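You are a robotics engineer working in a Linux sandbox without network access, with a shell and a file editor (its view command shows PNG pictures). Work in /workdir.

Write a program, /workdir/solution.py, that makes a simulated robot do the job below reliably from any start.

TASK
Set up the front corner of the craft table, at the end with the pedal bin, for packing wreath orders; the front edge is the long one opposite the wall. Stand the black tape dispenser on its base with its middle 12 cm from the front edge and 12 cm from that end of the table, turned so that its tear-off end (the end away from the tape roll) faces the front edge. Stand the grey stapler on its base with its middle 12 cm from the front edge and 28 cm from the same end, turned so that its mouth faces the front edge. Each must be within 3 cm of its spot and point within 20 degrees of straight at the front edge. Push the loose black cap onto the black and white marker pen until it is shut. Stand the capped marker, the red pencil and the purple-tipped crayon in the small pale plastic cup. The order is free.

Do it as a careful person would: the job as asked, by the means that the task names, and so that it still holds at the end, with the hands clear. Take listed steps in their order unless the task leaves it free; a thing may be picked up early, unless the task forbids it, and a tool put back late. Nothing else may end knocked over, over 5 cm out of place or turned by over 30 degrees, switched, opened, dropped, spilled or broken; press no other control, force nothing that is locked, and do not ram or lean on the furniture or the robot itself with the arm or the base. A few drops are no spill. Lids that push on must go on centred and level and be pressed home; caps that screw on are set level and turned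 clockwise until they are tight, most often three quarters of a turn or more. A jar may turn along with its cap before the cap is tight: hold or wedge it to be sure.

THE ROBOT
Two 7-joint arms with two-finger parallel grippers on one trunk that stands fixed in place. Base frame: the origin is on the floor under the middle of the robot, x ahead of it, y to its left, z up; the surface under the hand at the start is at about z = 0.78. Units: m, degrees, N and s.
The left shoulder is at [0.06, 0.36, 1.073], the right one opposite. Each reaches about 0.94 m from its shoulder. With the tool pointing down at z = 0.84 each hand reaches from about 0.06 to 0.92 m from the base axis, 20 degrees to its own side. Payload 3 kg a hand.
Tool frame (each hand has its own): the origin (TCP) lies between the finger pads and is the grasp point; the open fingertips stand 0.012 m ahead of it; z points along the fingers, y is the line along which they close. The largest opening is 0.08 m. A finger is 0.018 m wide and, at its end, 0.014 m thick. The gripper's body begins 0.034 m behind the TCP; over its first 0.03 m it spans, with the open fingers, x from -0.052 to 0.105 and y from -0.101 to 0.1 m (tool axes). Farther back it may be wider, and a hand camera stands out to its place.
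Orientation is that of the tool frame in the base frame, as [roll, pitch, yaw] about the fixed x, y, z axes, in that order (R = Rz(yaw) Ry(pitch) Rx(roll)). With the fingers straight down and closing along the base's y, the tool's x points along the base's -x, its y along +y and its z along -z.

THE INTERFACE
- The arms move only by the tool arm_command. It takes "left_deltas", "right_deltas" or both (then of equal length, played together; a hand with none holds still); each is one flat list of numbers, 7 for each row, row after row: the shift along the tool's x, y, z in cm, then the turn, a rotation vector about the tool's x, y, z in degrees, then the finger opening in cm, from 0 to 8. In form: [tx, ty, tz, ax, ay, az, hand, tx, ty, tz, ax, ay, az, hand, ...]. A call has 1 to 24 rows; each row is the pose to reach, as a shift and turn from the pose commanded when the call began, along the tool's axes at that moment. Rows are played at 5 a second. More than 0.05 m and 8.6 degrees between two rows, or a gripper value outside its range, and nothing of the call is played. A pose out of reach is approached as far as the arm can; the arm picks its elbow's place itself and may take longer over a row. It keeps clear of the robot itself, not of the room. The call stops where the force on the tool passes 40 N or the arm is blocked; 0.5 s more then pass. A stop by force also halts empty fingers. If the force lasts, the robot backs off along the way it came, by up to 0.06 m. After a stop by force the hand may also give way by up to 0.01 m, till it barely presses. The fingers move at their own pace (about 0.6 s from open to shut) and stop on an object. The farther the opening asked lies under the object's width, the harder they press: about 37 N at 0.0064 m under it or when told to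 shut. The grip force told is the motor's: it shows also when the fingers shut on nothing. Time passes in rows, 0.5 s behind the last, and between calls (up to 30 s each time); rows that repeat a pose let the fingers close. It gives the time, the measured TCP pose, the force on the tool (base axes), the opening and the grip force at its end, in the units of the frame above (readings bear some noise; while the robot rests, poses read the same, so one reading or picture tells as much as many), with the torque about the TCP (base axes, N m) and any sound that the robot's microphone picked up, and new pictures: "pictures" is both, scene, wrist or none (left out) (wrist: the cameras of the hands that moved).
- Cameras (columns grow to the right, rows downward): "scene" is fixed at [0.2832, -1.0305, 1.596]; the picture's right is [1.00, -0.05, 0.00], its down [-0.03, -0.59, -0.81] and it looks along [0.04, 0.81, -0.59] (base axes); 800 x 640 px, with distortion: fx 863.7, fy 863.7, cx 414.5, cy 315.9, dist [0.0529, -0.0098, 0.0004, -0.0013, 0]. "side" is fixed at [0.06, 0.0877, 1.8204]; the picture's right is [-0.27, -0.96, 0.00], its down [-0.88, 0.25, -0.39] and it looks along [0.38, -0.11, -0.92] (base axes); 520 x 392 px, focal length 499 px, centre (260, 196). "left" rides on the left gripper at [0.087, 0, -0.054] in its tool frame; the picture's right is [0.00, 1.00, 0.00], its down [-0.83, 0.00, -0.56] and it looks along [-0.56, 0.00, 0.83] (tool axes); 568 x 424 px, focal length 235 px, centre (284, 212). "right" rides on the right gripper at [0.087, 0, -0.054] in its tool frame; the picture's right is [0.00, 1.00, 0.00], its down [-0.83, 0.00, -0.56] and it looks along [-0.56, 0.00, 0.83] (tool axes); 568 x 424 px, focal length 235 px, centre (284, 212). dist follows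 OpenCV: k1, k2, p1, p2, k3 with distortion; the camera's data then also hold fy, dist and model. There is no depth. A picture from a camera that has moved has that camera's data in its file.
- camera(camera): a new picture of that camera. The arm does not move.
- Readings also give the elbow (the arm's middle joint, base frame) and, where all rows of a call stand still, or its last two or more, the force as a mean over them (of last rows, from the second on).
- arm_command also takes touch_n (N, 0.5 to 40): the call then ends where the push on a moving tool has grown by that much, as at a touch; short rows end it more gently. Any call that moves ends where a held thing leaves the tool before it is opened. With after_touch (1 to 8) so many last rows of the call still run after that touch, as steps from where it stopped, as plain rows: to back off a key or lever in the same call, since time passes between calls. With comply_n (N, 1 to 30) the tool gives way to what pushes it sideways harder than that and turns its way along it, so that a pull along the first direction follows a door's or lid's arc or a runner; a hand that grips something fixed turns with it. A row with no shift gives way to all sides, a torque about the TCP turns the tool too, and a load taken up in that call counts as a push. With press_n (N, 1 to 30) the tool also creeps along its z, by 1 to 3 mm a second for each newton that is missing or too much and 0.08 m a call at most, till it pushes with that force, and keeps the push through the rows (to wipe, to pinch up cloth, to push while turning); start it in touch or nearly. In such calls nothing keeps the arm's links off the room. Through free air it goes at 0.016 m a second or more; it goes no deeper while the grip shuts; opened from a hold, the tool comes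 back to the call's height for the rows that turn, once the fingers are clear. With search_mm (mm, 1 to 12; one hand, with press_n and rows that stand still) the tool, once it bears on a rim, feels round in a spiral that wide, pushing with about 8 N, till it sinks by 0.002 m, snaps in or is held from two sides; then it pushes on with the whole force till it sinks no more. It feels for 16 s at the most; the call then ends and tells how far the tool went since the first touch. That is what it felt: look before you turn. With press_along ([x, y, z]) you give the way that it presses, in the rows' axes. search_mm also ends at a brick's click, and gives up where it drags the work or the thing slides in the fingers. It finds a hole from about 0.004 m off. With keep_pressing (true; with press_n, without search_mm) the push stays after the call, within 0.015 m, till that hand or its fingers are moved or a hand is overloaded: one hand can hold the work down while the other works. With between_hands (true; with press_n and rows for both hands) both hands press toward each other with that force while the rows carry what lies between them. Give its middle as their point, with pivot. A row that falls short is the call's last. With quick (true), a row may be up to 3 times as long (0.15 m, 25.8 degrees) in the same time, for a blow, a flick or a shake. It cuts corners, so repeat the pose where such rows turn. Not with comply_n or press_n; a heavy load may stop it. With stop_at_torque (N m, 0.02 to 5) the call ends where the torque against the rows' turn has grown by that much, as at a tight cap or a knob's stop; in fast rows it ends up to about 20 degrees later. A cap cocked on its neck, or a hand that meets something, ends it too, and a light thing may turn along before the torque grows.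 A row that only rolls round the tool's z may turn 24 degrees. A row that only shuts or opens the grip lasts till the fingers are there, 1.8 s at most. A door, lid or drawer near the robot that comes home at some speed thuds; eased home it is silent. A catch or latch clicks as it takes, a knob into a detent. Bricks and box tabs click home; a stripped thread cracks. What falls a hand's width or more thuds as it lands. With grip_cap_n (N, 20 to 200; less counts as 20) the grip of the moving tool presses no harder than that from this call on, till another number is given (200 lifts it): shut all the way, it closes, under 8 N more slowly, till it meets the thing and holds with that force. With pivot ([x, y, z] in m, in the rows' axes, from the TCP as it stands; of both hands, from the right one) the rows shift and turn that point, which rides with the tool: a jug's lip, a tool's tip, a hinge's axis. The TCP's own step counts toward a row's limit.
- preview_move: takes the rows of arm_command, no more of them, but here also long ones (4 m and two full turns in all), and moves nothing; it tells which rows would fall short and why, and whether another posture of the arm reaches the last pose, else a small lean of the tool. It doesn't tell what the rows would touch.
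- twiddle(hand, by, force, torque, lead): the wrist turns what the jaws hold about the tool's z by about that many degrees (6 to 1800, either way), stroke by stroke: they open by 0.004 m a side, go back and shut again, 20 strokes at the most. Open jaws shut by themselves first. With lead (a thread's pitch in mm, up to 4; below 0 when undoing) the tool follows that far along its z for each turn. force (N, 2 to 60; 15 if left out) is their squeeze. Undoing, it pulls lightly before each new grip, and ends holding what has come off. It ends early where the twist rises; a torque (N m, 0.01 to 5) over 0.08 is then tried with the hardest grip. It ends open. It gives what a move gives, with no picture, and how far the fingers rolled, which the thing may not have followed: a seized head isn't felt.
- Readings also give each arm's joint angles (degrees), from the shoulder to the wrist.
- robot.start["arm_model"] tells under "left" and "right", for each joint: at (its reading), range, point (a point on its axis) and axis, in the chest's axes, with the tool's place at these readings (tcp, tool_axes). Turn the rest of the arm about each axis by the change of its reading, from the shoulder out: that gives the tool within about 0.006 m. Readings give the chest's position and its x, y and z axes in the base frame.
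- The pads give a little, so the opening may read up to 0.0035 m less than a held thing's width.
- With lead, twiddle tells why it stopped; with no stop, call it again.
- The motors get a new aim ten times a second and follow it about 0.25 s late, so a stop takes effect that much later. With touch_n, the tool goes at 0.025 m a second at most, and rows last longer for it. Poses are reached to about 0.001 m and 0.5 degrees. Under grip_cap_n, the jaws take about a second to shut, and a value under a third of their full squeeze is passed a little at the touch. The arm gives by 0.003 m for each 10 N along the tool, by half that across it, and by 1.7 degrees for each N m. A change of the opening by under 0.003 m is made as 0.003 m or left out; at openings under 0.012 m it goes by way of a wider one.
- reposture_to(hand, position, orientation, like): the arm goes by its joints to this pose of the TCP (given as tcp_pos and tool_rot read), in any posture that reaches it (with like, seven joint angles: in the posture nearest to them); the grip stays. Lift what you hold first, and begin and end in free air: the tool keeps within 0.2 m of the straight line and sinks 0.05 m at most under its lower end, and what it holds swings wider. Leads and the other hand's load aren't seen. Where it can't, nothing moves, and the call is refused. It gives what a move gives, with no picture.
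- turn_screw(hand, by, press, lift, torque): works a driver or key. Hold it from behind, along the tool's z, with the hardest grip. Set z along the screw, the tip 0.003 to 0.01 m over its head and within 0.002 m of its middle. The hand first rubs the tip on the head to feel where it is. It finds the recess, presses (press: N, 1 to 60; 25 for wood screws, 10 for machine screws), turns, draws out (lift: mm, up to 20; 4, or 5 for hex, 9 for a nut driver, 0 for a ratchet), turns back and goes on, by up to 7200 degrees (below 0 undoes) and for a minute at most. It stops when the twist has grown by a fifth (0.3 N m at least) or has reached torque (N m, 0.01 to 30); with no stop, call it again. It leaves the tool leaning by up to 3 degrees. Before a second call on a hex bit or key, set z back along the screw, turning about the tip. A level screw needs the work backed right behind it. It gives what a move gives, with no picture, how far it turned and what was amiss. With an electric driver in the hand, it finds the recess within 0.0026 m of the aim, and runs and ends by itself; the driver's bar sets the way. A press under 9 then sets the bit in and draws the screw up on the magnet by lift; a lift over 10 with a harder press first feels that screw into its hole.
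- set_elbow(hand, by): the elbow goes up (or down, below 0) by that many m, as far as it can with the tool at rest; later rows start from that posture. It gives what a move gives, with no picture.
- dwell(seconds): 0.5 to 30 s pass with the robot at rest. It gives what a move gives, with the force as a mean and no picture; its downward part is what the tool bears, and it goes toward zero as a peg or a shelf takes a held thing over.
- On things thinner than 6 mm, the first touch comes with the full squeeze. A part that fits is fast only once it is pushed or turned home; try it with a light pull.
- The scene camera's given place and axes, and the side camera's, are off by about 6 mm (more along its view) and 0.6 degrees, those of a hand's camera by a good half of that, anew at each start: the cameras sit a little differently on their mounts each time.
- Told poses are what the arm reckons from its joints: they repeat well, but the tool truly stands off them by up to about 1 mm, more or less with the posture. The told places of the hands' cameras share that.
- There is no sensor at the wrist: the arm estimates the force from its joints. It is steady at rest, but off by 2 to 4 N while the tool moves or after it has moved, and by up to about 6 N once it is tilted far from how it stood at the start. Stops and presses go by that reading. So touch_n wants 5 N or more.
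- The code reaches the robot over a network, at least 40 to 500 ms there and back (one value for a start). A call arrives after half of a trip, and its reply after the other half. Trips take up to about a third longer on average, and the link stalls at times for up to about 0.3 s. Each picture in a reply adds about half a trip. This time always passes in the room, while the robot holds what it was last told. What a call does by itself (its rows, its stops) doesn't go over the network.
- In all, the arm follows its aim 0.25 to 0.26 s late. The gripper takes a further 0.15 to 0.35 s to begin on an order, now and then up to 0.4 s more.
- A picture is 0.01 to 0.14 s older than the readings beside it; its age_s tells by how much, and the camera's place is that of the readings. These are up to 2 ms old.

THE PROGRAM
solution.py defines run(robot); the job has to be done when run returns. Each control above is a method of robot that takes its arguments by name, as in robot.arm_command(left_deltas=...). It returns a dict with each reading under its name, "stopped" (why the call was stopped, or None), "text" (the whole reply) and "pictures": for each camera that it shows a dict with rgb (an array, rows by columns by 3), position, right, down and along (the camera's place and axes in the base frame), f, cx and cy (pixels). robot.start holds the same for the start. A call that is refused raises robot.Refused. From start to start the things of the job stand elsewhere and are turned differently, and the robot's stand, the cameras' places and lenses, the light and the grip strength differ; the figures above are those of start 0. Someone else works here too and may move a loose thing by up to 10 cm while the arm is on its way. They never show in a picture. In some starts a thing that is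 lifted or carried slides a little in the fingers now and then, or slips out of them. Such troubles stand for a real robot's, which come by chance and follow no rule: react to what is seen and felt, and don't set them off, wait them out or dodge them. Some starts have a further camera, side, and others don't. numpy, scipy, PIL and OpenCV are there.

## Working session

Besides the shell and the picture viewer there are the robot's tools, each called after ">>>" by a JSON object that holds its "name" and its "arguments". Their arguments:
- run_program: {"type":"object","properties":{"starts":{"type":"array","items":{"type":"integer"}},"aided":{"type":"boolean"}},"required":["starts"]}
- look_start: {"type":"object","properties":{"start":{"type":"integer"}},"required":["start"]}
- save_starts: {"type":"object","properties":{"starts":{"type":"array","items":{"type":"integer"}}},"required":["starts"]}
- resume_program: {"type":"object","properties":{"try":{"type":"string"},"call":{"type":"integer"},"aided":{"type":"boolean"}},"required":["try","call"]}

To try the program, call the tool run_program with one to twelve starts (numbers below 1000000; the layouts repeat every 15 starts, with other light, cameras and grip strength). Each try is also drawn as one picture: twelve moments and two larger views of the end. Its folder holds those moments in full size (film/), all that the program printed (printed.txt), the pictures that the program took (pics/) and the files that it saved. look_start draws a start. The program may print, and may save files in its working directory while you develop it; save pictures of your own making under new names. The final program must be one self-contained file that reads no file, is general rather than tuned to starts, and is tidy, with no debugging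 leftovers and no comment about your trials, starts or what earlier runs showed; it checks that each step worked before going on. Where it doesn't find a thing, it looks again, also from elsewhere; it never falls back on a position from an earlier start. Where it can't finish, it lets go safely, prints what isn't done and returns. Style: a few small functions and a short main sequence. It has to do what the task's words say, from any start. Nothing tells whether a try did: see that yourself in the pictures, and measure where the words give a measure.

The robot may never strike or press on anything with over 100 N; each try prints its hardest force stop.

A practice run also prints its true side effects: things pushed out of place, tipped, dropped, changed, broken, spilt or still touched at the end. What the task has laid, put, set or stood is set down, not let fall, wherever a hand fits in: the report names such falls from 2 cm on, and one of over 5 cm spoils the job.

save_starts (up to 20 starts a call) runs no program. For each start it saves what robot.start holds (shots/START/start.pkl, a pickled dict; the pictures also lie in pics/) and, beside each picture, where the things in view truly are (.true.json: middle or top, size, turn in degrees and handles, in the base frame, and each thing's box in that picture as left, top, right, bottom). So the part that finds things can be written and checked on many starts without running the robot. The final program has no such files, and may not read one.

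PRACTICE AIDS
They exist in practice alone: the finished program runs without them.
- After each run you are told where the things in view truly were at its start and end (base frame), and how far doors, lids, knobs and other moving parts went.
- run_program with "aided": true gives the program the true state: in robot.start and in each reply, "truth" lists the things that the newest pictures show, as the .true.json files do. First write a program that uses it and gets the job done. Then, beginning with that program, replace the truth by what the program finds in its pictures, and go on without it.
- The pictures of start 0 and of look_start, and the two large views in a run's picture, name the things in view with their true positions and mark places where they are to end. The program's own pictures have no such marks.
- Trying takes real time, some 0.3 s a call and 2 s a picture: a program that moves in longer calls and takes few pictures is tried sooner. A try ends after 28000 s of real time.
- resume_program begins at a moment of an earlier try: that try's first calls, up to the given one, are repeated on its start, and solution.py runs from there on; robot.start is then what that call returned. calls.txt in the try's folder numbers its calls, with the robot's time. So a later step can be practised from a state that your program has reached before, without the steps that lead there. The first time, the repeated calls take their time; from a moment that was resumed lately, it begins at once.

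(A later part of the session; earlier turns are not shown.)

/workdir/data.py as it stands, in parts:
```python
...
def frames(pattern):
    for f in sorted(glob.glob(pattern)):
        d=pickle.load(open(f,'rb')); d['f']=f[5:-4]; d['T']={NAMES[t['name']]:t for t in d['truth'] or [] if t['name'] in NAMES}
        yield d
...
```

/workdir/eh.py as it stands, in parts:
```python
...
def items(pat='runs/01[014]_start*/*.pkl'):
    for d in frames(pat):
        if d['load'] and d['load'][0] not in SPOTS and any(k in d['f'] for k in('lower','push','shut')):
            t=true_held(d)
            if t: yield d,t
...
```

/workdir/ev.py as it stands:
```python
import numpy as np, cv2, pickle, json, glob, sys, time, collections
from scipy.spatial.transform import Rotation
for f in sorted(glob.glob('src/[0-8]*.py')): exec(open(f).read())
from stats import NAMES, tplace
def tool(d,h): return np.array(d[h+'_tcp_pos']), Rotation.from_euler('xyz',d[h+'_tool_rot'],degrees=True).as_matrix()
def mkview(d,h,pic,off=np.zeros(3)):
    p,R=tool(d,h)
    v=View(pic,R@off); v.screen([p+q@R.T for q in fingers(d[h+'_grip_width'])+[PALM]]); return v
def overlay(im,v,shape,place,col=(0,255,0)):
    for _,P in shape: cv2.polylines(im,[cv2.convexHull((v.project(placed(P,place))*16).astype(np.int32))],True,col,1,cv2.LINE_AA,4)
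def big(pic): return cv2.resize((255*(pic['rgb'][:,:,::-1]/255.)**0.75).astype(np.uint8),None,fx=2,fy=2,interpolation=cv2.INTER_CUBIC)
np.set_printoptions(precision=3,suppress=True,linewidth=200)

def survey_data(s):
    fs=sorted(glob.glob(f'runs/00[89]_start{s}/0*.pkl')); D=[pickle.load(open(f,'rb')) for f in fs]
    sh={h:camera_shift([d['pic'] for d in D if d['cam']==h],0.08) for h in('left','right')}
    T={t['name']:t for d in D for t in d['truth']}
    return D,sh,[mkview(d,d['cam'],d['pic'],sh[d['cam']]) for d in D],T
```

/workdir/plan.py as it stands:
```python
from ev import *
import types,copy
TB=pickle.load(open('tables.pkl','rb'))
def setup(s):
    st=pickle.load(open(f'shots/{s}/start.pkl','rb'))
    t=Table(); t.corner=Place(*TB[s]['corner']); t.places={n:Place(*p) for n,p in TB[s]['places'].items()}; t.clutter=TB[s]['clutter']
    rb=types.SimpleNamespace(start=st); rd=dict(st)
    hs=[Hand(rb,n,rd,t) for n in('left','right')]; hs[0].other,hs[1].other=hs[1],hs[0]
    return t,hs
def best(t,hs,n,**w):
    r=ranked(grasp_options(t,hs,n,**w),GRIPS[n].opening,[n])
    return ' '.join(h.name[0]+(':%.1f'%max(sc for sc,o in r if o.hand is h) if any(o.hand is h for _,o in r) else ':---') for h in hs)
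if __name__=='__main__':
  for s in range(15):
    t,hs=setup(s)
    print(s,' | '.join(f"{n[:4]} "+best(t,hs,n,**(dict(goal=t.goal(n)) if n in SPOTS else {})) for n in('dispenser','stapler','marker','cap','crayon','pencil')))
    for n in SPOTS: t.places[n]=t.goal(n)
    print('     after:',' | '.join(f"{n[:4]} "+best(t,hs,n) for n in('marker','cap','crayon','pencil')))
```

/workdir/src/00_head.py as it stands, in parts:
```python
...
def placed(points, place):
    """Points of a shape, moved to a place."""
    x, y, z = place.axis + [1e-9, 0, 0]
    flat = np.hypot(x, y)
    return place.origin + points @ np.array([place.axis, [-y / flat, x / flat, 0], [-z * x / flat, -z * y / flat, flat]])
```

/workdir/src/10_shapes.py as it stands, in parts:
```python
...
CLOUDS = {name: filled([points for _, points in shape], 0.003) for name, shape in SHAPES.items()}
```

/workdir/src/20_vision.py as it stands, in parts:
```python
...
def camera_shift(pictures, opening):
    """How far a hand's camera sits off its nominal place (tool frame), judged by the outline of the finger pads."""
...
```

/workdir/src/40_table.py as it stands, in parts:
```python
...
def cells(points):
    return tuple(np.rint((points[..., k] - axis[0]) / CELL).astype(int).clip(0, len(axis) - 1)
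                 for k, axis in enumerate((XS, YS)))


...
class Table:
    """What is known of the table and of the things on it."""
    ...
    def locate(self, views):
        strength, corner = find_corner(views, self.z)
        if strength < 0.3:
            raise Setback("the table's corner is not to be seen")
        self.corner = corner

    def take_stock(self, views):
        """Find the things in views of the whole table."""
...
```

```bash
cd /workdir && cat eh.py data.py sub.py lg.sh build.sh show.py; cat dev.py dev_inhand.py; ls runs
```

```text
from data import *
import sys
def items(pat='runs/01[014]_start*/*.pkl'):
    for d in frames(pat):
        if d['load'] and d['load'][0] not in SPOTS and any(k in d['f'] for k in('lower','push','shut')):
            t=true_held(d)
            if t: yield d,t
def fit(v,n,held,p,R,mode):
    def slid(by):
        c,s=np.cos(by[2]),np.sin(by[2]); T=np.array([[c,0,s],[0,1,0],[-s,0,c]])
        return Place(p+R@(T@held.origin+[by[0],by[3],by[1]]),R@(T@held.axis))
    spread=np.array([.005,.003,.12,.001])
    pen=lambda by: np.sum((by/spread)**2)
    trace=v.tracer(SHAPES[n],slid(np.zeros(4)))
    _,a=climb(lambda by:v.match(SHAPES[n],slid(by))-.01*pen(by),spread/2,2)
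    if mode==0: return slid(a)
    starts=[a,0*a]+([*(spread*[i,j,k,0] for i,j,k in product((-1,0,1),repeat=3))] if mode>1 else [])
    out=[]
    for s in starts:
        _,b=climb(lambda by:trace(slid(s+by),4)-.003*pen(s+by),spread/2,1); s=s+b
        sc,b=climb(lambda by:trace(slid(s+by))-.003*pen(s+by),spread/4,2); out.append((sc+(.3*v.match(SHAPES[n],slid(s+b)) if mode==3 else 0),s+b))
    return slid(max(out,key=lambda e:e[0])[1])
def point(n,pl):
    ends=[pl.origin+e*pl.axis for e in ENDS[n]]
    return ends[1] if n in('marker','cap') else max(ends,key=np.linalg.norm)
if __name__=='__main__':
    rng=np.random.default_rng(0); E=collections.defaultdict(list)
    for d,t in items():
        n=d['load'][0]
        if n not in sys.argv[1].split(','): continue
        p,R=tool(d,d['cam']); v=bare(d); side=np.cross([0,1,0],t.axis)
        T=Rotation.from_rotvec([0,rng.normal(0,.07),0]); held=Place(T.apply(t.origin*[1,0,1])+rng.normal(0,1,3)*[.003,0,.002],T.apply(t.axis))
        row=[(point(n,held)-point(n,t))@side]
        for mode in range(4):
            f=fit(v,n,held,p,R,mode); f=Place((f.origin-p)@R,f.axis@R); row.append((point(n,f)-point(n,t))@side)
        E[n].append(row)
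    for n,e in E.items():
        print(n)
        for lab,c in zip('init reg two multi m+r'.split(),np.array(e).T*1e3): print(f'  {lab:5} mean {c.mean():.1f} rms {np.sqrt((c**2).mean()):.1f}',' '.join(f'{x:.0f}' for x in c))
from ev import *
def frames(pattern):
    for f in sorted(glob.glob(pattern)):
        d=pickle.load(open(f,'rb')); d['f']=f[5:-4]; d['T']={NAMES[t['name']]:t for t in d['truth'] or [] if t['name'] in NAMES}
        yield d
def bare(d):
    p,R=tool(d,d['cam']); v=View(d['pic'],R@d['shift']); v.screen([p+PALM@R.T]); return v
def true_held(d):
    """true origin and angle of the held thing in the tool frame"""
    n=d['load'][0]; t=d['T'].get(n.split()[-1]); p,R=tool(d,d['cam'])
    if not t: return None
    o=(np.array(t['centre'])-p)@R; a0=d['load'][1][1]; best=None
    for ang in np.radians(np.arange(0,360,.25)):
        a=np.array([np.cos(ang),0,np.sin(ang)]); w=R@a
        if n in('cap','marker','capped marker'): e=abs(np.degrees(np.arccos((-1 if n=='cap' else 1)*w[2]))-t['tilt'])
        else: e=abs(abs(w[2])*t['size'][0]+np.sqrt(1-w[2]**2)*.004-(t['foot_top_z'][1]-t['foot_top_z'][0]))*1e3
        e+=.02*np.degrees(np.arccos(np.clip(a@a0,-1,1)))
        if best is None or e<best[0]: best=e,a
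    return Place(o,best[1])
def crop(d,shape,place,w=150,z=2.0):
    v=bare(d); im=big(d['pic']); o=im.copy(); overlay(o,v,shape,place); c=np.vstack([v.project(placed(P,place)) for _,P in shape])
    x=int(np.clip(c[:,0].mean(),w//2,1136-w//2)); return im[:,x-w//2:x+w//2],o[:,x-w//2:x+w//2]
def sub(f,a,b):
    f=f if '/' in f or f.startswith('dev') else [p for p in __import__('glob').glob('/workdir/src/*.py') if f in p][0]
    s=open(f).read(); assert s.count(a)==1,(f,a,s.count(a)); open(f,'w').write(s.replace(a,b))
def between(f,a,b,new):
    """replace from start of a up to (not including) b"""
    f=[p for p in __import__('glob').glob('/workdir/src/*.py') if f in p][0]
    s=open(f).read(); assert s.count(a)==1,(f,a,s.count(a)); i=s.index(a); j=s.index(b,i+1) if b else len(s); open(f,'w').write(s[:i]+new+s[j:])
#!/bin/bash
# lg.sh run from to
awk -F'[][]' -v a=${2:-0} -v b=${3:-99999} '$2>=a && $2<=b' runs/$1/log.txt | grep -v -E "stock|camera|feel_table|PREVIEW|> (look_|overview|stand_|set_down|lower)" | sed -E 's/ +/ /g; s/ \(the readings.*//; s/; the commanded.*//' | cut -c1-${W:-150}
#!/bin/bash
cd /workdir; cat src/*.py > final.py
if [ "$1" = final ]; then cp final.py solution.py; else cat final.py dev.py $1 > solution.py; fi
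python3 -m py_compile solution.py && wc -l final.py
# python3 show.py ncols scale files... : pictures with the believed places drawn
import sys
from ev import *
from mont import mont
def draw(f):
    d=pickle.load(open(f,'rb')); v=mkview(d,d['cam'],d['pic'],d['shift']); im=big(d['pic'])
    for n,p in d['places'].items():
        if (placed(CLOUDS[n],Place(*p))-v.origin).dot(v.axes[2]).min()>0.02: overlay(im,v,SHAPES[n],Place(*p))
    if d['load']:
        p,R=tool(d,d['cam']); n,(o,a),_=d['load']; overlay(im,v,SHAPES[n],Place(p+R@o,R@a),(255,0,255))
    return im
if __name__=='__main__':
    fs=sys.argv[3:]; mont([draw(f) for f in fs],int(sys.argv[1]),'v/a.png',float(sys.argv[2]),['/'.join(f.split('/')[-2:]) for f in fs])


# ======== dev logging (not part of the final program)
import pickle, time, traceback, os
TN = {'tape dispenser': 'dispenser', 'stapler': 'stapler', 'marker pen': 'marker', 'marker pen cap': 'cap', 'pencil': 'pencil', 'crayon': 'crayon', 'glue stick cup': 'cup'}
DEV = dict(n=0, calls=0, truth={}, table=None, hands=[], depth=0)
LOG = open('log.txt', 'w')
np.set_printoptions(precision=3, suppress=True, linewidth=200)
def log(*a):
    print(f"[{DEV['calls']}]", '  ' * DEV['depth'], *a, file=LOG, flush=True)
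class Spy:
    def __init__(s, r): s.r = r; s.start = r.start; s.Refused = r.Refused; s.last = r.start
    def __getattr__(s, k):
        def call(**kw):
            DEV['calls'] += 1
            out = getattr(s.r, k)(**kw)
            if k == 'preview_move':
                if 'every row' not in out['text']: log('PREVIEW', out['text'][:160].replace('\n', ' '))
            elif k == 'camera':
                h = kw['camera']; DEV['n'] += 1
                tag = [f.name for f in traceback.extract_stack() if f.name in STEPS][-1:]
                d = {a: b for a, b in s.last.items() if a not in ('pictures', 'arm_model', 'text')}
                hand = [x for x in DEV['hands'] if x.name == h][0]
                d.update(pic=out['pictures'][h], cam=h, truth=out.get('truth'), shift=hand.camera_shift, load=hand.load and (hand.load.name, tuple(hand.load.place), hand.load.points),
                         places={a: tuple(b) for a, b in hand.table.places.items()}, z=hand.table.z, call=DEV['calls'])
                pickle.dump(d, open(f"{DEV['n']:03d}_{tag[0]}.pkl", 'wb'))
                for t in out.get('truth') or []:
                    n = TN.get(t['name'])
                    if n:
                        old = DEV['truth'].get(n)
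                        if old is None or np.linalg.norm(np.array(old['centre']) - t['centre']) > 0.003: log('  truth', n, t['centre'], t['yaw'], t['tilt'], 'pic', DEV['n'])
                        DEV['truth'][n] = t
            else:
                s.last = out
                if k != 'arm_command' and any(h.load and h.name == kw.get('hand') for h in DEV['hands']): log(k, kw.get('hand'), 'WITH LOAD')
                if out.get('heard'): log('HEARD', out['heard'])
                if out['stopped'] and 'as much as was asked' not in out['stopped']: log('STOP', out['stopped'][:200])
            return out
        return call
STEPS = 'survey overview feel_table look_from_side look_into_cup fetch set_down put_aside stand_on_spot shut_marker lower_into_cup stand_in_cup let_go push_cap_on'.split()
def traced(f):
    def g(*a, **kw):
        log('>', f.__name__, *[x if isinstance(x, str) else x.name for x in a if isinstance(x, (str, Hand))]); DEV['depth'] += 1
        try: return f(*a, **kw)
        except Setback as e:
            if not hasattr(e, 'seen'): e.seen = 1; log('SETBACK', e)
            raise
        finally: DEV['depth'] -= 1
    g.__name__ = f.__name__
    return g
for _n in STEPS:
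    if _n in globals(): globals()[_n] = traced(globals()[_n])
JOBS = {k: globals()[f.__name__] for k, f in JOBS.items()}
def after(cls, name, say):
    f = getattr(cls, name) if cls else globals()[name]
    def g(*a, **kw):
        out = f(*a, **kw); say(out, *a); return out
    if cls: setattr(cls, name, g)
    else: globals()[name] = g
def _err(t, name):
    tr = DEV['truth'].get(name.split()[-1]); p = t.places.get(name)
    if not tr or not p: return p and (p.origin, p.axis)
    c = p.origin + (0.03 * UP if name == 'cup' else 0)
    return 'err mm', ((c - tr['centre']) * 1000).round(1).tolist(), 'az', round(azimuth(p.axis)), 'tilt', round(np.degrees(np.arccos(abs(p.axis[2])))), 'true', tr['yaw'], tr['tilt']
after(Table, 'find', lambda ok, t, name, views: len(views) == 1 and log('find', name, ok, round(views[0].match(SHAPES[name], t.places[name]), 2), *_err(t, name)))
after(Table, 'find_in_cup', lambda ok, t, name, views: log('in cup', name, ok, ok and [round(v.match(over_rim(name, t.places['cup'], t.places[name]), t.places[name]), 2) for v in views], *(_err(t, name) or [])))
after(Table, 'take_stock', lambda _, t, views: log('stock', round(t.z, 4), t.corner.origin, {n: p.origin[:2].round(3).tolist() for n, p in t.places.items()}))
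after(Hand, '__init__', lambda _, h, *a: DEV['hands'].append(h))
after(Hand, 'feel', lambda left, h, *a: log('feel', h.name, 'left mm', round(left * 1000, 1), 'F', h.read('force')))
after(Hand, 'grip', lambda w, h, o: log('grip', h.name, o, w))
after(None, 'approach', lambda o, *a: a[1] != 0.08 and log('approach', o.hand.name, o.poses[0], 'j', o.hand.read('joint angles').round().astype(int)))
def _cl(self, view, f=Hand.check_load):
    n, a, _ = self.load; f(self, view); b = self.load.place; tcp, axes = self.frame(); t = DEV['truth'].get(n.split()[-1])
    ang = lambda p: round(np.degrees(np.arctan2(p.axis[2], p.axis[0])), 1)
    log('check', n, 'before', (a.origin[::2] * 1000).round(1), ang(a), 'after', (b.origin[::2] * 1000).round(1), ang(b), 'true', t and ((np.array(t['centre']) - tcp) @ axes * 1000)[::2].round(1), round(view.match(SHAPES[n], self.load_place()), 2))
Hand.check_load = _cl
after(None, 'camera_shift', lambda o, *a: log('camera', o * 1000))
_run = run
def run(robot):
    t0 = time.process_time(); spy = Spy(robot)
    try: _run(spy)
    except Exception: log(traceback.format_exc()); raise
    print('cpu', round(time.process_time() - t0), 'calls', DEV['calls'])
ROUNDS = 5
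def _inhand(self, *a):
    if self.load:
        out = self.robot.r.camera(camera='scene'); DEV['calls'] += 1
        tcp, axes = self.frame()
        for t in out.get('truth') or []:
            if TN.get(t['name']) == self.load.name.split()[-1]:
                now = ((np.array(t['centre']) - tcp) @ axes * 1000).round(1); key = self.name
                old = DEV.setdefault('held', {}).get(key)
                if old is not None and np.linalg.norm(now - old) > 2.5: log('SLID', self.load.name, old, '->', now, t['yaw'], t['tilt'])
                DEV['held'][key] = now
def _took(_, h, name, place):
    if not any(f.name == 'check_load' for f in traceback.extract_stack()): DEV.setdefault('held', {}).pop(h.name, None); _inhand(h)
after(Hand, 'follow', lambda _, h, *a: _inhand(h))
after(Hand, 'take', _took)
002_start0
003_start0
004_start0
005_start0
006_start0
007_start0
008_start0
008_start1
008_start2
008_start3
008_start4
008_start5
008_start6
008_start7
009_start10
009_start11
009_start12
009_start13
009_start14
009_start8
009_start9
010_start0
011_start0
011_start1
011_start2
012_start2
013_start2
014_start3
014_start4
014_start5
014_start6
014_start7
014_start8
```

```bash
cd /workdir && cat mock.py; cat mont.py; ls runs/014_start6 runs/014_start6/film
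```

```text
# kinematic mock: python3 mock.py first last seed spread [order]
import sys
from plan import *
class Refused(Exception): pass
class Mock:
    Refused=Refused
    def __init__(s,t,hs): s.t,s.hs,s.rd=t,{h.name:h for h in hs},hs[0].readings; s.high={}; s.n=0
    def poses(s,h,rows):
        tcp,ax=h.frame(); r=np.reshape(rows,(-1,7)); P=tcp+r[:,:3]/100@ax.T; R=ax@Rotation.from_rotvec(r[:,3:6],degrees=True).as_matrix()
        return np.array([[*p,azimuth(a[:,1])+90,np.degrees(np.arctan2(a[2,0],-a[2,2]))] for p,a in zip(P,R)]),r[-1,6]/100
    def put(s,h,pose):
        s.rd[h.name+'_tcp_pos']=pose[:3]; s.rd[h.name+'_tool_rot']=[180,-pose[4],pose[3]]; s.rd[h.name+'_joint angles']=np.zeros(7)
    def preview_move(s,**k):
        (key,rows),=k.items(); h=s.hs[key.split('_')[0]]
        return dict(text='every row is in reach' if h.solve(s.poses(h,rows)[0])[1].min()>-1 else 'no')
    def arm_command(s,**k):
        key=[a for a in k if a.endswith('deltas')][0]; h=s.hs[key.split('_')[0]]; P,o=s.poses(h,k[key]); s.put(h,P[-1])
        if h.load: s.high[h.load.name]=max(s.high.get(h.load.name,0),round(float((P[:,2]+(h.load.points@tool_axes(P)[:,2].T).min(0)).max()-.78),2))
        if o: s.rd[h.name+'_grip_width']=o
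        elif not h.load: s.rd[h.name+'_grip_width']=WIDTH[min(s.t.places,key=lambda n:np.linalg.norm(placed(CLOUDS[n],s.t.places[n])-P[-1,:3],axis=1).min())]
        return dict(stopped=None,text='snap')
    def reposture_to(s,hand,position,orientation,like):
        s.rd[hand+'_tcp_pos']=position; s.rd[hand+'_tool_rot']=orientation; s.rd[hand+'_joint angles']=np.zeros(7)
        if s.hs[hand].load: s.high['unwound']=s.hs[hand].load.name
        return {}
import ev
G=ev.__dict__
Hand.look=lambda s:None; Table.find=lambda s,n,v:True
G['look_from_side']=lambda t,hs,n: G['look_at'](hs,t.places[n].origin+.03*UP,azimuth(t.places[n].axis)+np.array([70,90,110,250,270,290]),-50,.25)
def fic(t,n,v):
    cup=t.places['cup']; p=t.places[n]; end=int(p.axis[2]<0); up=p.axis*(-1)**end; d=(p.origin-cup.origin+up*.1)[:2]; d/=np.linalg.norm(d)
    if n=='capped marker': t.places[n]=in_cup(n,cup,-d,d,end)
    return True
Table.find_in_cup=fic
def trial(s,seed,spread,order):
    t,hs=setup(s); rb=Mock(t,hs); rng=np.random.default_rng(seed*100+s); moved=''
    for h in hs: h.robot=rb
    if spread:
        for n in rng.choice(list(t.places),2,replace=False):
            for _ in range(50):
                p=t.places[n]; q=Place(p.origin+level(rng.uniform(0,360))*rng.uniform(.03,spread),Rotation.from_rotvec(UP*rng.normal(0,.4)).apply(p.axis))
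                if t.clears(placed(CLOUDS[n],q),.012,[n]) and t.off_edges(placed(CLOUDS[n],q)).min()>0: t.places[n]=q; moved+=n+' '; break
    out=[]; todo=list(order); fails=0
    while todo and fails<5:
        n=todo.pop(0)
        try: G['JOBS'][n](t,hs,n)
        except Setback as e:
            out.append(f'{n}: {e} @'+'/'.join(f.name for f in traceback.extract_tb(e.__traceback__)[2:4])); todo.insert(1,n); fails+=1
            for h in hs:
                if h.load:
                    try: G['put_aside'](t,h)
                    except Setback: out.append('STUCK'); fails=9
        if not todo: todo=[n for n in order if not t.is_done(n)]
    print(s,moved,'OK' if not todo else 'FAIL',' '.join(f'{k[:4]} {v}' for k,v in rb.high.items()),rb.aside if hasattr(rb,'aside') else '',list(dict.fromkeys(out)),flush=True)
    return t,hs
import traceback
_pa=G['put_aside']
def pa(t,h,*a): h.robot.aside=getattr(h.robot,'aside',[])+[h.load.name]; _pa(t,h,*a)
G['put_aside']=pa
if __name__=='__main__':
    a=sys.argv; order=list(JOBS)
    if len(a)>5: order=[order[int(k)] for k in a[5]]
    for s in range(int(a[1]),int(a[2])+1): trial(s,int(a[3]),float(a[4]),order)
import sys,pickle,cv2,numpy as np,os
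def load(f):
    if f.endswith('.pkl'): return pickle.load(open(f,'rb'))['pic']['rgb'][:,:,::-1].copy()
    return cv2.imread(f)
def mont(ims,n,out,sc=1.0,labels=None):
    o=[]
    for i,im in enumerate(ims):
        im=cv2.resize(im,(int(568*sc),int(424*sc)),interpolation=cv2.INTER_AREA if sc<1 else cv2.INTER_CUBIC)
        if labels: cv2.putText(im,labels[i],(4,14),0,0.45,(0,255,255),1)
        o.append(im)
    while len(o)%n: o.append(o[0]*0)
    cv2.imwrite(out,np.vstack([np.hstack(o[i:i+n]) for i in range(0,len(o),n)]))
if __name__=='__main__':
    fs=sys.argv[3:]
    mont([(255*(load(f)/255.)**0.8).astype(np.uint8) for f in fs],int(sys.argv[1]),'v/a.png',float(sys.argv[2]),[os.path.basename(f) for f in fs])
runs/014_start6:
001_overview.pkl
002_overview.pkl
003_overview.pkl
004_overview.pkl
005_overview.pkl
006_overview.pkl
007_look_from_side.pkl
008_fetch.pkl
009_overview.pkl
010_overview.pkl
011_overview.pkl
012_overview.pkl
013_overview.pkl
014_overview.pkl
015_look_from_side.pkl
016_fetch.pkl
017_set_down.pkl
018_look_from_side.pkl
019_fetch.pkl
020_fetch.pkl
021_push_cap_on.pkl
022_push_cap_on.pkl
023_lower_into_cup.pkl
024_set_down.pkl
025_overview.pkl
026_overview.pkl
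027_overview.pkl
028_overview.pkl
029_overview.pkl
030_overview.pkl
031_fetch.pkl
032_lower_into_cup.pkl
033_look_into_cup.pkl
034_look_into_cup.pkl
035_look_from_side.pkl
036_overview.pkl
037_overview.pkl
038_overview.pkl
039_overview.pkl
040_overview.pkl
041_overview.pkl
042_look_into_cup.pkl
043_look_into_cup.pkl
044_look_from_side.pkl
045_overview.pkl
046_overview.pkl
047_overview.pkl
048_overview.pkl
049_overview.pkl
050_overview.pkl
051_look_into_cup.pkl
052_look_into_cup.pkl
053_fetch.pkl
054_lower_into_cup.pkl
055_look_into_cup.pkl
056_look_into_cup.pkl
057_look_into_cup.pkl
058_fetch.pkl
059_lower_into_cup.pkl
060_look_into_cup.pkl
061_look_into_cup.pkl
062_look_into_cup.pkl
063_look_into_cup.pkl
calls.txt
film
film.png
log.txt
pics
printed.txt
solution.py

runs/014_start6/film:
00_0s.png
01_59s.png
02_110s.png
03_150s.png
04_194s.png
05_240s.png
06_277s.png
07_388s.png
08_457s.png
09_508s.png
10_563s.png
11_616s.png
```

```bash
cd /workdir && W=200 ./lg.sh 014_start6 0 330; sed -n 45,62p runs/014_start6/calls.txt | cut -c1-200
```

```text
[0] > survey
[7] truth marker [0.491, -0.11, 0.789] 0.0 90 pic 1
[7] truth cup [0.551, -0.204, 0.81] 113.0 0 pic 1
[7] truth pencil [0.304, 0.159, 0.784] -94.0 0 pic 1
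[7] truth crayon [0.405, 0.322, 0.784] 92.0 0 pic 1
[7] truth dispenser [0.43, 0.0, 0.816] -120.0 0 pic 1
[7] truth stapler [0.302, 0.341, 0.796] -90.0 0 pic 1
[7] truth cap [0.49, -0.31, 0.802] -90.0 0 pic 1
[28] approach left [ 0.469 0.374 0.83 180. 0. ] j [-16 8 13 155 -6 18 2]
[29] feel left left mm 42.5 F [ 0.3 -1.2 -1. ]
[36] approach right [ 0.589 -0.026 0.83 180. 0. ] j [ 31 33 2 110 -1 37 33]
[37] feel right left mm 42.6 F [ 1.6 -0.7 1.3]
[43] find dispenser True 0.83 err mm [-0.2, -2.0, -36.0] az 60 tilt 90 true -120.0 0
[43] > fetch dispenser
[50] find dispenser True 0.81 err mm [0.6, 1.3, -36.0] az 60 tilt 90 true -120.0 0
[52] feel left left mm 0.8 F [ 1.5 0.6 -0.7]
[53] grip left 0 0.058
[56] STOP stopped in row 12 (left hand): the force on the tool passed its limit at 40 N
[56] SETBACK the left hand was stopped on its way
[56] > let_go
[56] > put_aside left
[58] SETBACK the dispenser slipped out of the fingers
[58] > survey
[63] truth dispenser [0.505, 0.069, 0.817] -88.0 2 pic 9
[83] find dispenser True 0.76 err mm [-0.5, -0.7, -37.0] az 92 tilt 90 true -88.0 2
[83] > fetch dispenser
[90] find dispenser True 0.75 err mm [-0.2, 0.8, -37.0] az 92 tilt 90 true -88.0 2
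[92] feel left left mm 0.4 F [-1. -1.2 -1.5]
[93] grip left 0 0.0583
[97] SLID dispenser [11.2 0.2 9.8] -> [10. -0.1 12.4] -1.0 9
[98] feel left left mm 15.2 F [ 0. -0.6 -6.4]
[99] grip left 0.08 0.08
[101] truth dispenser [0.373, -0.306, 0.816] 0.0 0 pic 17
[101] find dispenser True 0.78 err mm [-0.3, 0.4, -36.0] az 180 tilt 90 true 0.0 0
[106] find dispenser True 0.76 err mm [-0.2, 1.9, -36.0] az 180 tilt 90 true 0.0 0
[106] > shut_marker
[106] > fetch marker
[108] approach left [ 0.489 -0.117 0.874 89.821 0. ] j [ 47 30 1 106 -1 43 -42]
[109] find marker True 0.83 err mm [0.8, -0.9, 0.0] az 90 tilt 90 true 0.0 90
[111] feel left left mm 0.6 F [ 0.2 -0.6 -0.8]
[112] grip left 0 0.0168
[117] approach left [ 0.499 0.133 0.873 270. 45.2 ] j [ 34 12 -15 140 81 46 40]
[117] > fetch cap
[121] approach right [ 0.488 -0.308 0.898 330. 0. ] j [ 11 -2 -4 151 0 31 -143]
[122] truth marker [0.498, 0.124, 0.876] -175.0 45 pic 20
[122] find cap True 0.79 err mm [3.8, -3.4, 0.5] az 0 tilt 0 true -90.0 0
[124] feel right left mm 0.5 F [ 1.1 -1.4 0.9]
[125] grip right 0 0.018
[129] approach right [ 0.499 -0.115 0.975 270. -44.9 ] j [ 12 -2 8 141 67 46 -121]
[131] > push_cap_on left right
[132] truth marker [0.499, -0.016, 0.878] -175.0 45 pic 21
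[132] truth cap [0.5, -0.101, 0.969] -158.0 45 pic 21
[132] check marker before [9.7 4.4] 0.2 after [9.2 1.2] -2.2 true [8.6 3. ] 0.69
[133] check cap before [ 0.4 15.3] 90.1 after [-2.9 14.9] 89.2 true [-4.9 15.7] 0.68
[138] feel right left mm 27.0 F [ 1. -2.7 1.9]
[139] HEARD snap
[139] STOP stopped in row 10 (right hand): it sank and bears again, or is held from two sides
[140] grip left 0.04 0.0403
[147] approach right [ 0.629 -0.282 0.991 270. -10.892] j [ 5 9 0 120 14 51 -93]
[148] truth marker [0.629, -0.282, 0.93] -169.0 5 pic 23
[148] truth cap [0.629, -0.278, 0.983] -142.0 5 pic 23
[148] check capped marker before [-2.9 68.4] -90.6 after [13.9 71.3] -97.4 true [11.5 60.2] 0.49
[148] find cup True 0.73 err mm [-1.7, -1.7, 0.0] az 0 tilt 0 true 113.0 0
[151] feel right left mm 60.9 F [ 1.9 -1.7 0.6]
[153] SETBACK the capped marker does not reach the bottom of the cup
[153] > let_go
[153] > put_aside right
[156] approach right [ 0.509 0.043 0.852 270. 60. ] j [ 46 59 12 65 -41 111 -27]
[157] feel right left mm 0.5 F [-0.6 0.6 -1.3]
[158] grip right 0.04 0.0397
[160] truth marker [0.506, -0.016, 0.789] 180.0 90 pic 24
[160] truth cap [0.506, 0.037, 0.789] 180.0 90 pic 24
[160] find capped marker True 0.79 err mm [-1.1, -2.0, 0.0] az 90 tilt 90 true 180.0 90
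[162] > survey
[184] > fetch capped marker
[190] approach left [ 0.505 0.028 0.874 89.463 -10. ] j [ 34 17 2 130 16 28 -68]
[191] find capped marker True 0.86 err mm [0.4, 1.0, 0.0] az 89 tilt 90 true 180.0 90
[193] feel left left mm 0.7 F [ 0. 0.7 -2.2]
[194] grip left 0 0.0177
[199] approach left [ 0.607 -0.107 0.973 285. 50.261] j [ 50 26 -13 106 88 31 72]
[200] truth marker [0.602, -0.089, 0.931] 15.0 29 pic 32
[200] truth cap [0.608, -0.113, 0.977] 39.0 29 pic 32
[200] check capped marker before [-44.1 13. ] -10.2 after [-46.3 13.3] -10.4 true [-44.8 13.6] 0.48
[200] find cup True 0.75 err mm [0.5, -0.1, 0.0] az 0 tilt 0 true 113.0 0
[204] feel left left mm 12.9 F [ 0.1 -1. -0.3]
[205] grip left 0.027999999999999997 0.0275
[211] truth marker [0.556, -0.218, 0.84] 17.0 29 pic 33
[211] truth cap [0.564, -0.242, 0.887] 41.0 29 pic 33
[211] find cup True 0.74 err mm [0.0, 0.3, 0.0] az 0 tilt 0 true 113.0 0
[216] find cup True 0.76 err mm [-0.5, 0.7, 0.0] az 0 tilt 0 true 113.0 0
[216] in cup capped marker True [0.6, 0.75] err mm [0.2, 1.1, -2.8] az -77 tilt 25 true 17.0 29
[221] find stapler True 0.62 err mm [1.0, 0.9, -16.0] az 89 tilt 90 true -90.0 0
[221] > fetch stapler
[225] > let_go
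[225] > survey
[248] find cup True 0.78 err mm [-1.2, 0.7, 0.0] az 0 tilt 0 true 113.0 0
[253] find cup True 0.69 err mm [-2.0, -1.7, 0.0] az 0 tilt 0 true 113.0 0
[253] in cup capped marker True [0.78, 0.55] err mm [0.1, -0.7, -2.7] az -72 tilt 25 true 17.0 29
[260] find stapler True 0.65 err mm [-0.2, 1.7, -16.0] az 89 tilt 90 true -90.0 0
[260] > fetch stapler
[264] > let_go
[264] > survey
[287] find cup True 0.77 err mm [-1.5, 0.9, 0.0] az 0 tilt 0 true 113.0 0
[292] find cup True 0.67 err mm [-2.0, -1.4, 0.0] az 0 tilt 0 true 113.0 0
[292] in cup capped marker True [0.78, 0.54] err mm [0.1, -0.3, -2.7] az -73 tilt 25 true 17.0 29
[292] > fetch crayon
[296] approach right [ 0.405 0.29 0.874 271.611 -10. ] j [ 59 42 2 89 5 41 -34]
[297] find crayon True 0.82 err mm [-0.1, 0.4, 0.0] az 93 tilt 90 true 92.0 0
[299] feel right left mm 0.8 F [ 0.8 -2.3 1.9]
[300] grip right 0 0.007
[304] approach right [ 0.58 -0.061 0.946 285. 61.6 ] j [ 64 38 -23 94 -38 86 -47]
[305] truth crayon [0.578, -0.06, 0.909] 104.0 71 pic 54
[305] check crayon before [-32.1 15.7] 170.0 after [-30.2 15.9] 169.4 true [-32.1 15.6] 0.35
[305] find cup True 0.78 err mm [-1.5, -3.1, 0.0] az 0 tilt 0 true 113.0 0
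[309] feel right left mm 13.2 F [-0.7 -0.3 2.3]
[310] grip right 0.018000000000000002 0.018
[316] truth marker [0.552, -0.218, 0.84] 16.0 29 pic 55
[316] truth crayon [0.536, -0.198, 0.825] -81.0 114 pic 55
[316] truth cap [0.556, -0.243, 0.887] 40.0 29 pic 55
[316] find cup True 0.72 err mm [-2.0, -1.0, 0.0] az 0 tilt 0 true 114.0 0
[321] find cup True 0.62 err mm [-0.5, -1.4, 0.0] az 0 tilt 0 true 114.0 0
[321] in cup capped marker True [0.48, 0.65] err mm [0.7, -1.8, -3.0] az -82 tilt 26 true 16.0 29
[321] in cup crayon False False err mm [0.7, -8.5, 6.1] az -74 tilt 8 true -81.0 114
[326] find cup True 0.75 err mm [-2.0, 1.3, 0.0] az 0 tilt 0 true 114.0 0
[326] in cup crayon True [0.3, 0.49, 0.65] err mm [-2.1, 2.8, 0.3] az 97 tilt 23 true -81.0 114
[326] > fetch pencil
[328] approach right [ 0.299 0.108 0.874 -94.105 -10. ] j [ 38 14 24 138 -4 19 -22]
[329] find pencil True 0.75 err mm [-0.1, -2.4, -0.3] az -93 tilt 90 true -94.0 0
45 103.4 s reposture_to
46 105.1 s arm_command
47 108.0 s reposture_to
48 108.1 s preview_move
49 110.4 s arm_command
50 110.6 s camera
51 112.3 s arm_command
52 117.0 s arm_command
53 118.8 s arm_command
54 118.9 s camera
55 119.2 s preview_move
56 122.2 s arm_command
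57 122.6 s preview_move
58 125.7 s arm_command
59 128.0 s arm_command
60 130.3 s reposture_to
61 130.5 s preview_move
62 132.0 s arm_command
```

View /workdir/runs/014_start6/film.png

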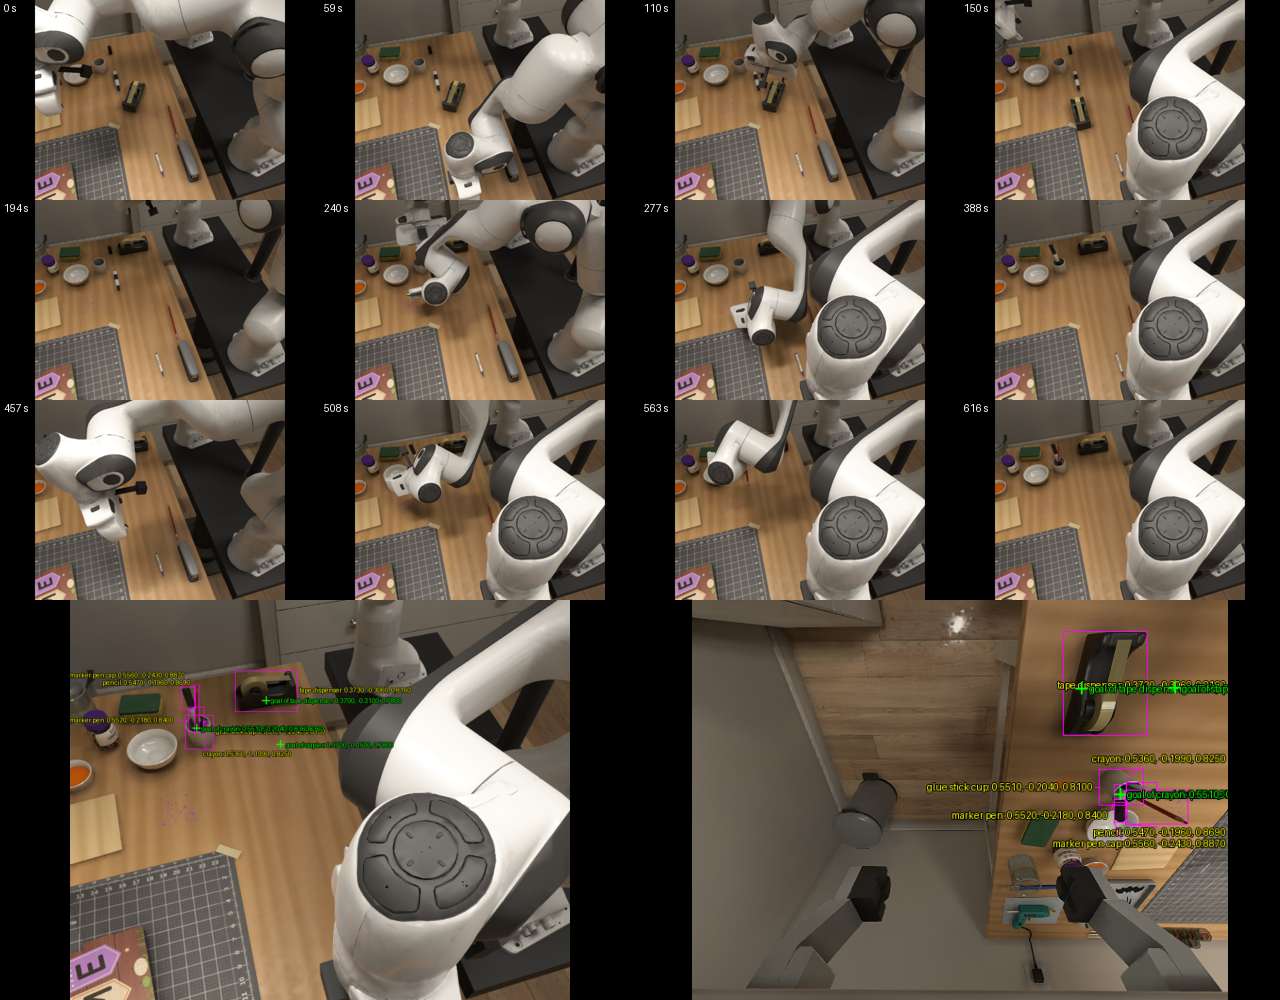

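```bash
cd /workdir && W=170 ./lg.sh 014_start7 40 175 | head -70; echo; W=170 ./lg.sh 014_start5 0 140 | head -50
```

```text
[44] find dispenser True 0.82 err mm [0.5, -0.1, -36.8] az 61 tilt 90 true -120.0 0
[46] feel right left mm 0.4 F [ 0.4 -0.1 -1.7]
[47] grip right 0 0.0582
[50] STOP stopped in row 9 (right hand): the held thing left the tool
[50] SETBACK the dispenser slipped out of the fingers
[50] > let_go
[51] STOP stopped in row 2 (right hand): the held thing left the tool
[51] > survey
[56] truth dispenser [0.429, 0.062, 0.816] -102.0 0 pic 9
[78] find dispenser True 0.83 err mm [0.7, 0.1, -36.8] az 81 tilt 90 true -102.0 0
[78] > fetch dispenser
[83] find dispenser True 0.85 err mm [0.6, 0.4, -36.8] az 79 tilt 90 true -102.0 0
[85] feel right left mm 0.3 F [-0.7 -1.6 -1.5]
[86] grip right 0 0.0579
[91] feel right left mm 8.2 F [ 0.9 -0.9 -7.1]
[92] grip right 0.08 0.0801
[94] truth dispenser [0.419, -0.21, 0.816] 1.0 0 pic 17
[94] find dispenser True 0.82 err mm [4.4, 0.3, -36.8] az -179 tilt 90 true 1.0 0
[97] find dispenser True 0.71 err mm [1.1, 1.2, -36.8] az -177 tilt 90 true 1.0 0
[97] > shut_marker
[97] > fetch marker
[103] approach left [ 0.536 -0.024 0.873 89.642 0. ] j [ 39 26 0 114 0 40 -52]
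[104] find marker True 0.84 err mm [-1.1, -2.0, -0.8] az 89 tilt 90 true 0.0 90
[106] feel left left mm 0.6 F [-0.1 -0.6 1.5]
[107] grip left 0 0.0168
[117] approach left [ 0.5 0.133 0.873 270. 45.4 ] j [ 31 12 -13 139 80 46 40]
[117] > fetch cap
[121] approach right [ 0.538 -0.209 0.897 300. 0. ] j [ 16 8 2 137 0 35 -102]
[122] truth marker [0.501, 0.122, 0.879] -171.0 45 pic 20
[122] find cap True 0.83 err mm [1.5, -0.5, -0.3] az 0 tilt 0 true -90.0 0
[124] feel right left mm 0.5 F [-0.4 -0.1 -2.5]
[125] grip right 0 0.0177
[129] approach right [ 0.5 -0.115 0.975 270. -45.2 ] j [ 2 -2 17 141 68 46 -122]
[131] > push_cap_on left right
[132] truth marker [0.501, -0.018, 0.879] -171.0 45 pic 21
[132] truth cap [0.5, -0.104, 0.965] -128.0 45 pic 21
[132] check marker before [9.3 5.2] 0.4 after [12.4 2.8] -2.8 true [12.2 4. ] 0.65
[133] check cap before [ 0.4 15.7] 89.8 after [ 0.4 15.4] 90.0 true [-0.7 15. ] 0.65
[138] feel right left mm 15.9 F [ 0.9 -0.9 -3.4]
[139] STOP stopped in row 10 (right hand): it sank and bears again, or is held from two sides
[141] > push_cap_on left right
[142] truth marker [0.502, -0.007, 0.865] -171.0 52 pic 23
[142] check marker before [12.4 2.8] -2.8 after [12.1 1.5] -2.8 true [11.1 4.4] 0.68
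[143] check cap before [ 0.4 15.4] 90.0 after [ 0.8 15.9] 86.6 true [ 0.2 14.7] 0.65
[148] feel right left mm 23.6 F [-1.3 -0.5 -4. ]
[149] STOP stopped in row 10 (right hand): it sank and bears again, or is held from two sides
[151] > push_cap_on left right
[152] truth marker [0.502, -0.008, 0.862] -172.0 58 pic 25
[152] check marker before [12.1 1.5] -2.8 after [10.7 1.9] 2.1 true [9.9 6. ] 0.66
[153] check cap before [ 0.8 15.9] 86.6 after [ 0.6 18.2] 87.4 true [ 0.2 14.4] 0.61
[158] feel right left mm 13.3 F [-0.1 -2.3 -1.7]
[161] SETBACK the cap does not snap on
[161] > let_go
[161] > put_aside right

[0] > survey
[5] truth marker [0.441, 0.04, 0.789] 0.0 90 pic 1
[5] truth cup [0.453, -0.076, 0.81] 33.0 0 pic 1
[5] truth pencil [0.22, 0.184, 0.784] -75.0 0 pic 1
[5] truth crayon [0.433, 0.403, 0.784] 153.0 0 pic 1
[5] truth dispenser [0.38, 0.15, 0.816] -120.0 0 pic 1
[5] truth stapler [0.357, 0.319, 0.796] -90.0 0 pic 1
[16] truth cap [0.44, -0.16, 0.802] -90.0 0 pic 4
[26] approach left [ 0.418 0.521 0.83 180. 0. ] j [-24 6 0 157 -1 17 -24]
[27] feel left left mm 42.6 F [-2.1 -1.5 1.4]
[34] approach right [ 0.538 0.121 0.83 180. 0. ] j [44 40 1 97 0 43 46]
[35] feel right left mm 42.9 F [ 1.1 -1.4 1.3]
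[41] find dispenser True 0.84 err mm [1.5, -1.4, -35.9] az 59 tilt 90 true -120.0 0
[41] > fetch dispenser
[48] find dispenser True 0.79 err mm [-1.2, -0.1, -35.9] az 60 tilt 90 true -120.0 0
[50] feel left left mm 0.9 F [ 0.7 -0.9 0.5]
[51] grip left 0 0.058
[56] feel left left mm 8.0 F [ 2.4 -2.1 -5.2]
[57] grip left 0.08 0.0799
[59] truth dispenser [0.318, -0.159, 0.816] 0.0 0 pic 9
[59] find dispenser True 0.8 err mm [-1.2, -1.1, -35.9] az 180 tilt 90 true 0.0 0
[64] find dispenser True 0.77 err mm [-2.7, 0.2, -35.9] az -179 tilt 90 true 0.0 0
[64] > shut_marker
[64] > fetch cap
[64] SETBACK no hand has room and reach for it
[64] SETBACK what is in the way cannot be moved
[64] > let_go
[66] > survey
[86] > shut_marker
[86] > fetch cap
[86] SETBACK no hand has room and reach for it
[86] SETBACK what is in the way cannot be moved
[86] > let_go
[88] > survey
[117] find stapler True 0.68 err mm [-4.3, 0.7, -15.9] az 91 tilt 90 true -90.0 0
[117] > fetch stapler
[123] approach right [ 0.353 0.315 0.906 271.764 0. ] j [ 64 44 3 78 -2 58 -24]
[124] find stapler True 0.67 err mm [0.9, -0.8, -15.9] az 89 tilt 90 true -90.0 0
[126] feel right left mm 0.7 F [ 1.1 -2.4 2.7]
[127] grip right 0 0.0354
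[131] approach right [ 0.322 0.001 0.845 0. -0.1 ] j [ 32 10 21 148 -8 24 -120]
[132] feel right left mm 8.2 F [ 2.1 -3. -0.2]
[133] grip right 0.07 0.0704
[135] truth stapler [0.318, 0.001, 0.796] 0.0 0 pic 25
[135] find stapler True 0.7 err mm [2.0, -0.5, -15.9] az -179 tilt 90 true 0.0 0
[138] find stapler True 0.64 err mm [2.9, 0.6, -15.9] az -179 tilt 90 true 0.0 0
[138] > fetch crayon
```

```bash
cd /workdir && ls runs/012_start2 runs/013_start2; cat runs/013_start2/printed.txt | head -20; cat plan.py ev.py
```

```text
runs/012_start2:
a.pkl
calls.txt
film
film.png
pics
printed.txt
solution.py

runs/013_start2:
a.pkl
b.pkl
c.pkl
calls.txt
d.pkl
film
film.png
pics
printed.txt
solution.py
[0.3476, 0.2409, 0.8156] [-179.8, -0.1, -90.0]
[([0.347, 0.24, 0.796], -90.0, 0)]
0.0189 30.3 [0.3479, 0.2407, 0.815] None 336.2
[([0.348, 0.239, 0.8], -90.0, 2)]
0.0189 30.1 [0.3479, 0.2407, 0.815]
[([0.348, 0.239, 0.8], -90.0, 2)]
0.0699
[([0.368, 0.24, 0.796], -95.0, 2)]
from ev import *
import types,copy
TB=pickle.load(open('tables.pkl','rb'))
def setup(s):
    st=pickle.load(open(f'shots/{s}/start.pkl','rb'))
    t=Table(); t.corner=Place(*TB[s]['corner']); t.places={n:Place(*p) for n,p in TB[s]['places'].items()}; t.clutter=TB[s]['clutter']
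    rb=types.SimpleNamespace(start=st); rd=dict(st)
    hs=[Hand(rb,n,rd,t) for n in('left','right')]; hs[0].other,hs[1].other=hs[1],hs[0]
    return t,hs
def best(t,hs,n,**w):
    r=ranked(grasp_options(t,hs,n,**w),GRIPS[n].opening,[n])
    return ' '.join(h.name[0]+(':%.1f'%max(sc for sc,o in r if o.hand is h) if any(o.hand is h for _,o in r) else ':---') for h in hs)
if __name__=='__main__':
  for s in range(15):
    t,hs=setup(s)
    print(s,' | '.join(f"{n[:4]} "+best(t,hs,n,**(dict(goal=t.goal(n)) if n in SPOTS else {})) for n in('dispenser','stapler','marker','cap','crayon','pencil')))
    for n in SPOTS: t.places[n]=t.goal(n)
    print('     after:',' | '.join(f"{n[:4]} "+best(t,hs,n) for n in('marker','cap','crayon','pencil')))
import numpy as np, cv2, pickle, json, glob, sys, time, collections
from scipy.spatial.transform import Rotation
for f in sorted(glob.glob('src/[0-8]*.py')): exec(open(f).read())
from stats import NAMES, tplace
def tool(d,h): return np.array(d[h+'_tcp_pos']), Rotation.from_euler('xyz',d[h+'_tool_rot'],degrees=True).as_matrix()
def mkview(d,h,pic,off=np.zeros(3)):
    p,R=tool(d,h)
    v=View(pic,R@off); v.screen([p+q@R.T for q in fingers(d[h+'_grip_width'])+[PALM]]); return v
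def overlay(im,v,shape,place,col=(0,255,0)):
    for _,P in shape: cv2.polylines(im,[cv2.convexHull((v.project(placed(P,place))*16).astype(np.int32))],True,col,1,cv2.LINE_AA,4)
def big(pic): return cv2.resize((255*(pic['rgb'][:,:,::-1]/255.)**0.75).astype(np.uint8),None,fx=2,fy=2,interpolation=cv2.INTER_CUBIC)
np.set_printoptions(precision=3,suppress=True,linewidth=200)

def survey_data(s):
    fs=sorted(glob.glob(f'runs/00[89]_start{s}/0*.pkl')); D=[pickle.load(open(f,'rb')) for f in fs]
    sh={h:camera_shift([d['pic'] for d in D if d['cam']==h],0.08) for h in('left','right')}
    T={t['name']:t for d in D for t in d['truth']}
    return D,sh,[mkview(d,d['cam'],d['pic'],sh[d['cam']]) for d in D],T
```

```bash
cd /workdir && export OMP_NUM_THREADS=1 && cat > st.py <<'E'
# python3 st.py run first : rebuild table from six overview pkls and draw clutter
from data import *
import types
def rebuild(run,first):
    D=list(frames(f'runs/{run}/*_overview.pkl')); D=[d for d in D if first<=int(d['f'].split('/')[1][:3])<first+6]
    sh={h:camera_shift([d['pic'] for d in D if d['cam']==h],0.08) for h in('left','right')}
    V=[mkview(d,d['cam'],d['pic'],sh[d['cam']]) for d in D]
    t=Table(); t.locate(V); t.take_stock(V); return t,V,D
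def plan_pic(t):
    h=t.clutter; im=cv2.applyColorMap((h/0.09*255).clip(0,255).astype(np.uint8),cv2.COLORMAP_INFERNO)
    for n,p in t.places.items(): im[cells(placed(CLOUDS[n],p))]=(0,255,0)
    return im[50:400,200:750][::-1,::-1]
if __name__=='__main__':
    t,V,D=rebuild(sys.argv[1],int(sys.argv[2])); print(t.places)
    cv2.imwrite('v/a.png',np.vstack([cv2.resize(plan_pic(t),(1136,723),interpolation=0),np.hstack([D[3]['pic']['rgb'],D[4]['pic']['rgb']])[:,:,::-1]]))
E
python3 st.py 014_start5 1; (timeout 500 python3 mock.py 0 7 0 0 10234 > m1.txt & timeout 500 python3 mock.py 8 14 0 0 10234 > m2.txt; wait); cat m1.txt m2.txt
```

```text
{'dispenser': Place(origin=array([0.381, 0.148, 0.78 ]), axis=array([0.478, 0.878, 0.   ])), 'stapler': Place(origin=array([0.355, 0.316, 0.78 ]), axis=array([0., 1., 0.])), 'cup': Place(origin=array([ 0.455, -0.081,  0.78 ]), axis=array([0., 0., 1.])), 'pencil': Place(origin=array([0.22 , 0.181, 0.784]), axis=array([ 0.259, -0.966,  0.   ])), 'crayon': Place(origin=array([0.432, 0.402, 0.784]), axis=array([-0.901,  0.434,  0.   ])), 'marker': Place(origin=array([0.442, 0.036, 0.789]), axis=array([0., 1., 0.])), 'cap': Place(origin=array([ 0.439, -0.162,  0.802]), axis=array([ 0.,  0., -1.]))}
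0  OK mark 0.07 cap 0.16 capp 0.09 disp 0.02 stap 0.02 cray 0.09 penc 0.1  []
1  OK mark 0.05 cap 0.16 capp 0.09 disp 0.02 stap 0.02 cray 0.09 penc 0.1  []
2  OK mark 0.07 cap 0.16 capp 0.09 disp 0.02 stap 0.02 cray 0.09 penc 0.1  []
3  OK mark 0.07 cap 0.16 capp 0.09 disp 0.02 stap 0.02 cray 0.09 penc 0.1  []
4  OK mark 0.06 cap 0.16 capp 0.09 disp 0.02 stap 0.02 cray 0.09 penc 0.09  []
5  OK mark 0.06 cap 0.16 capp 0.09 disp 0.02 stap 0.02 cray 0.09 penc 0.09  []
6  OK mark 0.05 cap 0.16 capp 0.09 disp 0.02 stap 0.02 cray 0.09 penc 0.1  []
7  OK mark 0.08 cap 0.19 capp 0.09 disp 0.02 stap 0.02 cray 0.09 penc 0.1  []
8  OK mark 0.08 cap 0.16 capp 0.09 disp 0.02 stap 0.02 cray 0.09 penc 0.1  []
9  OK mark 0.05 cap 0.16 capp 0.09 disp 0.02 stap 0.02 cray 0.09 penc 0.1  []
10  OK mark 0.08 cap 0.16 capp 0.09 disp 0.02 stap 0.02 cray 0.09 penc 0.1  []
11  OK mark 0.05 cap 0.16 capp 0.09 disp 0.02 stap 0.02 cray 0.09 penc 0.1  []
12  OK mark 0.08 cap 0.16 capp 0.09 disp 0.02 stap 0.02 cray 0.09 penc 0.1 ['marker'] []
13  OK mark 0.08 cap 0.19 capp 0.09 disp 0.02 stap 0.02 cray 0.09 penc 0.1  []
14  OK mark 0.05 cap 0.16 capp 0.09 disp 0.02 stap 0.02 cray 0.09 penc 0.1  []
```

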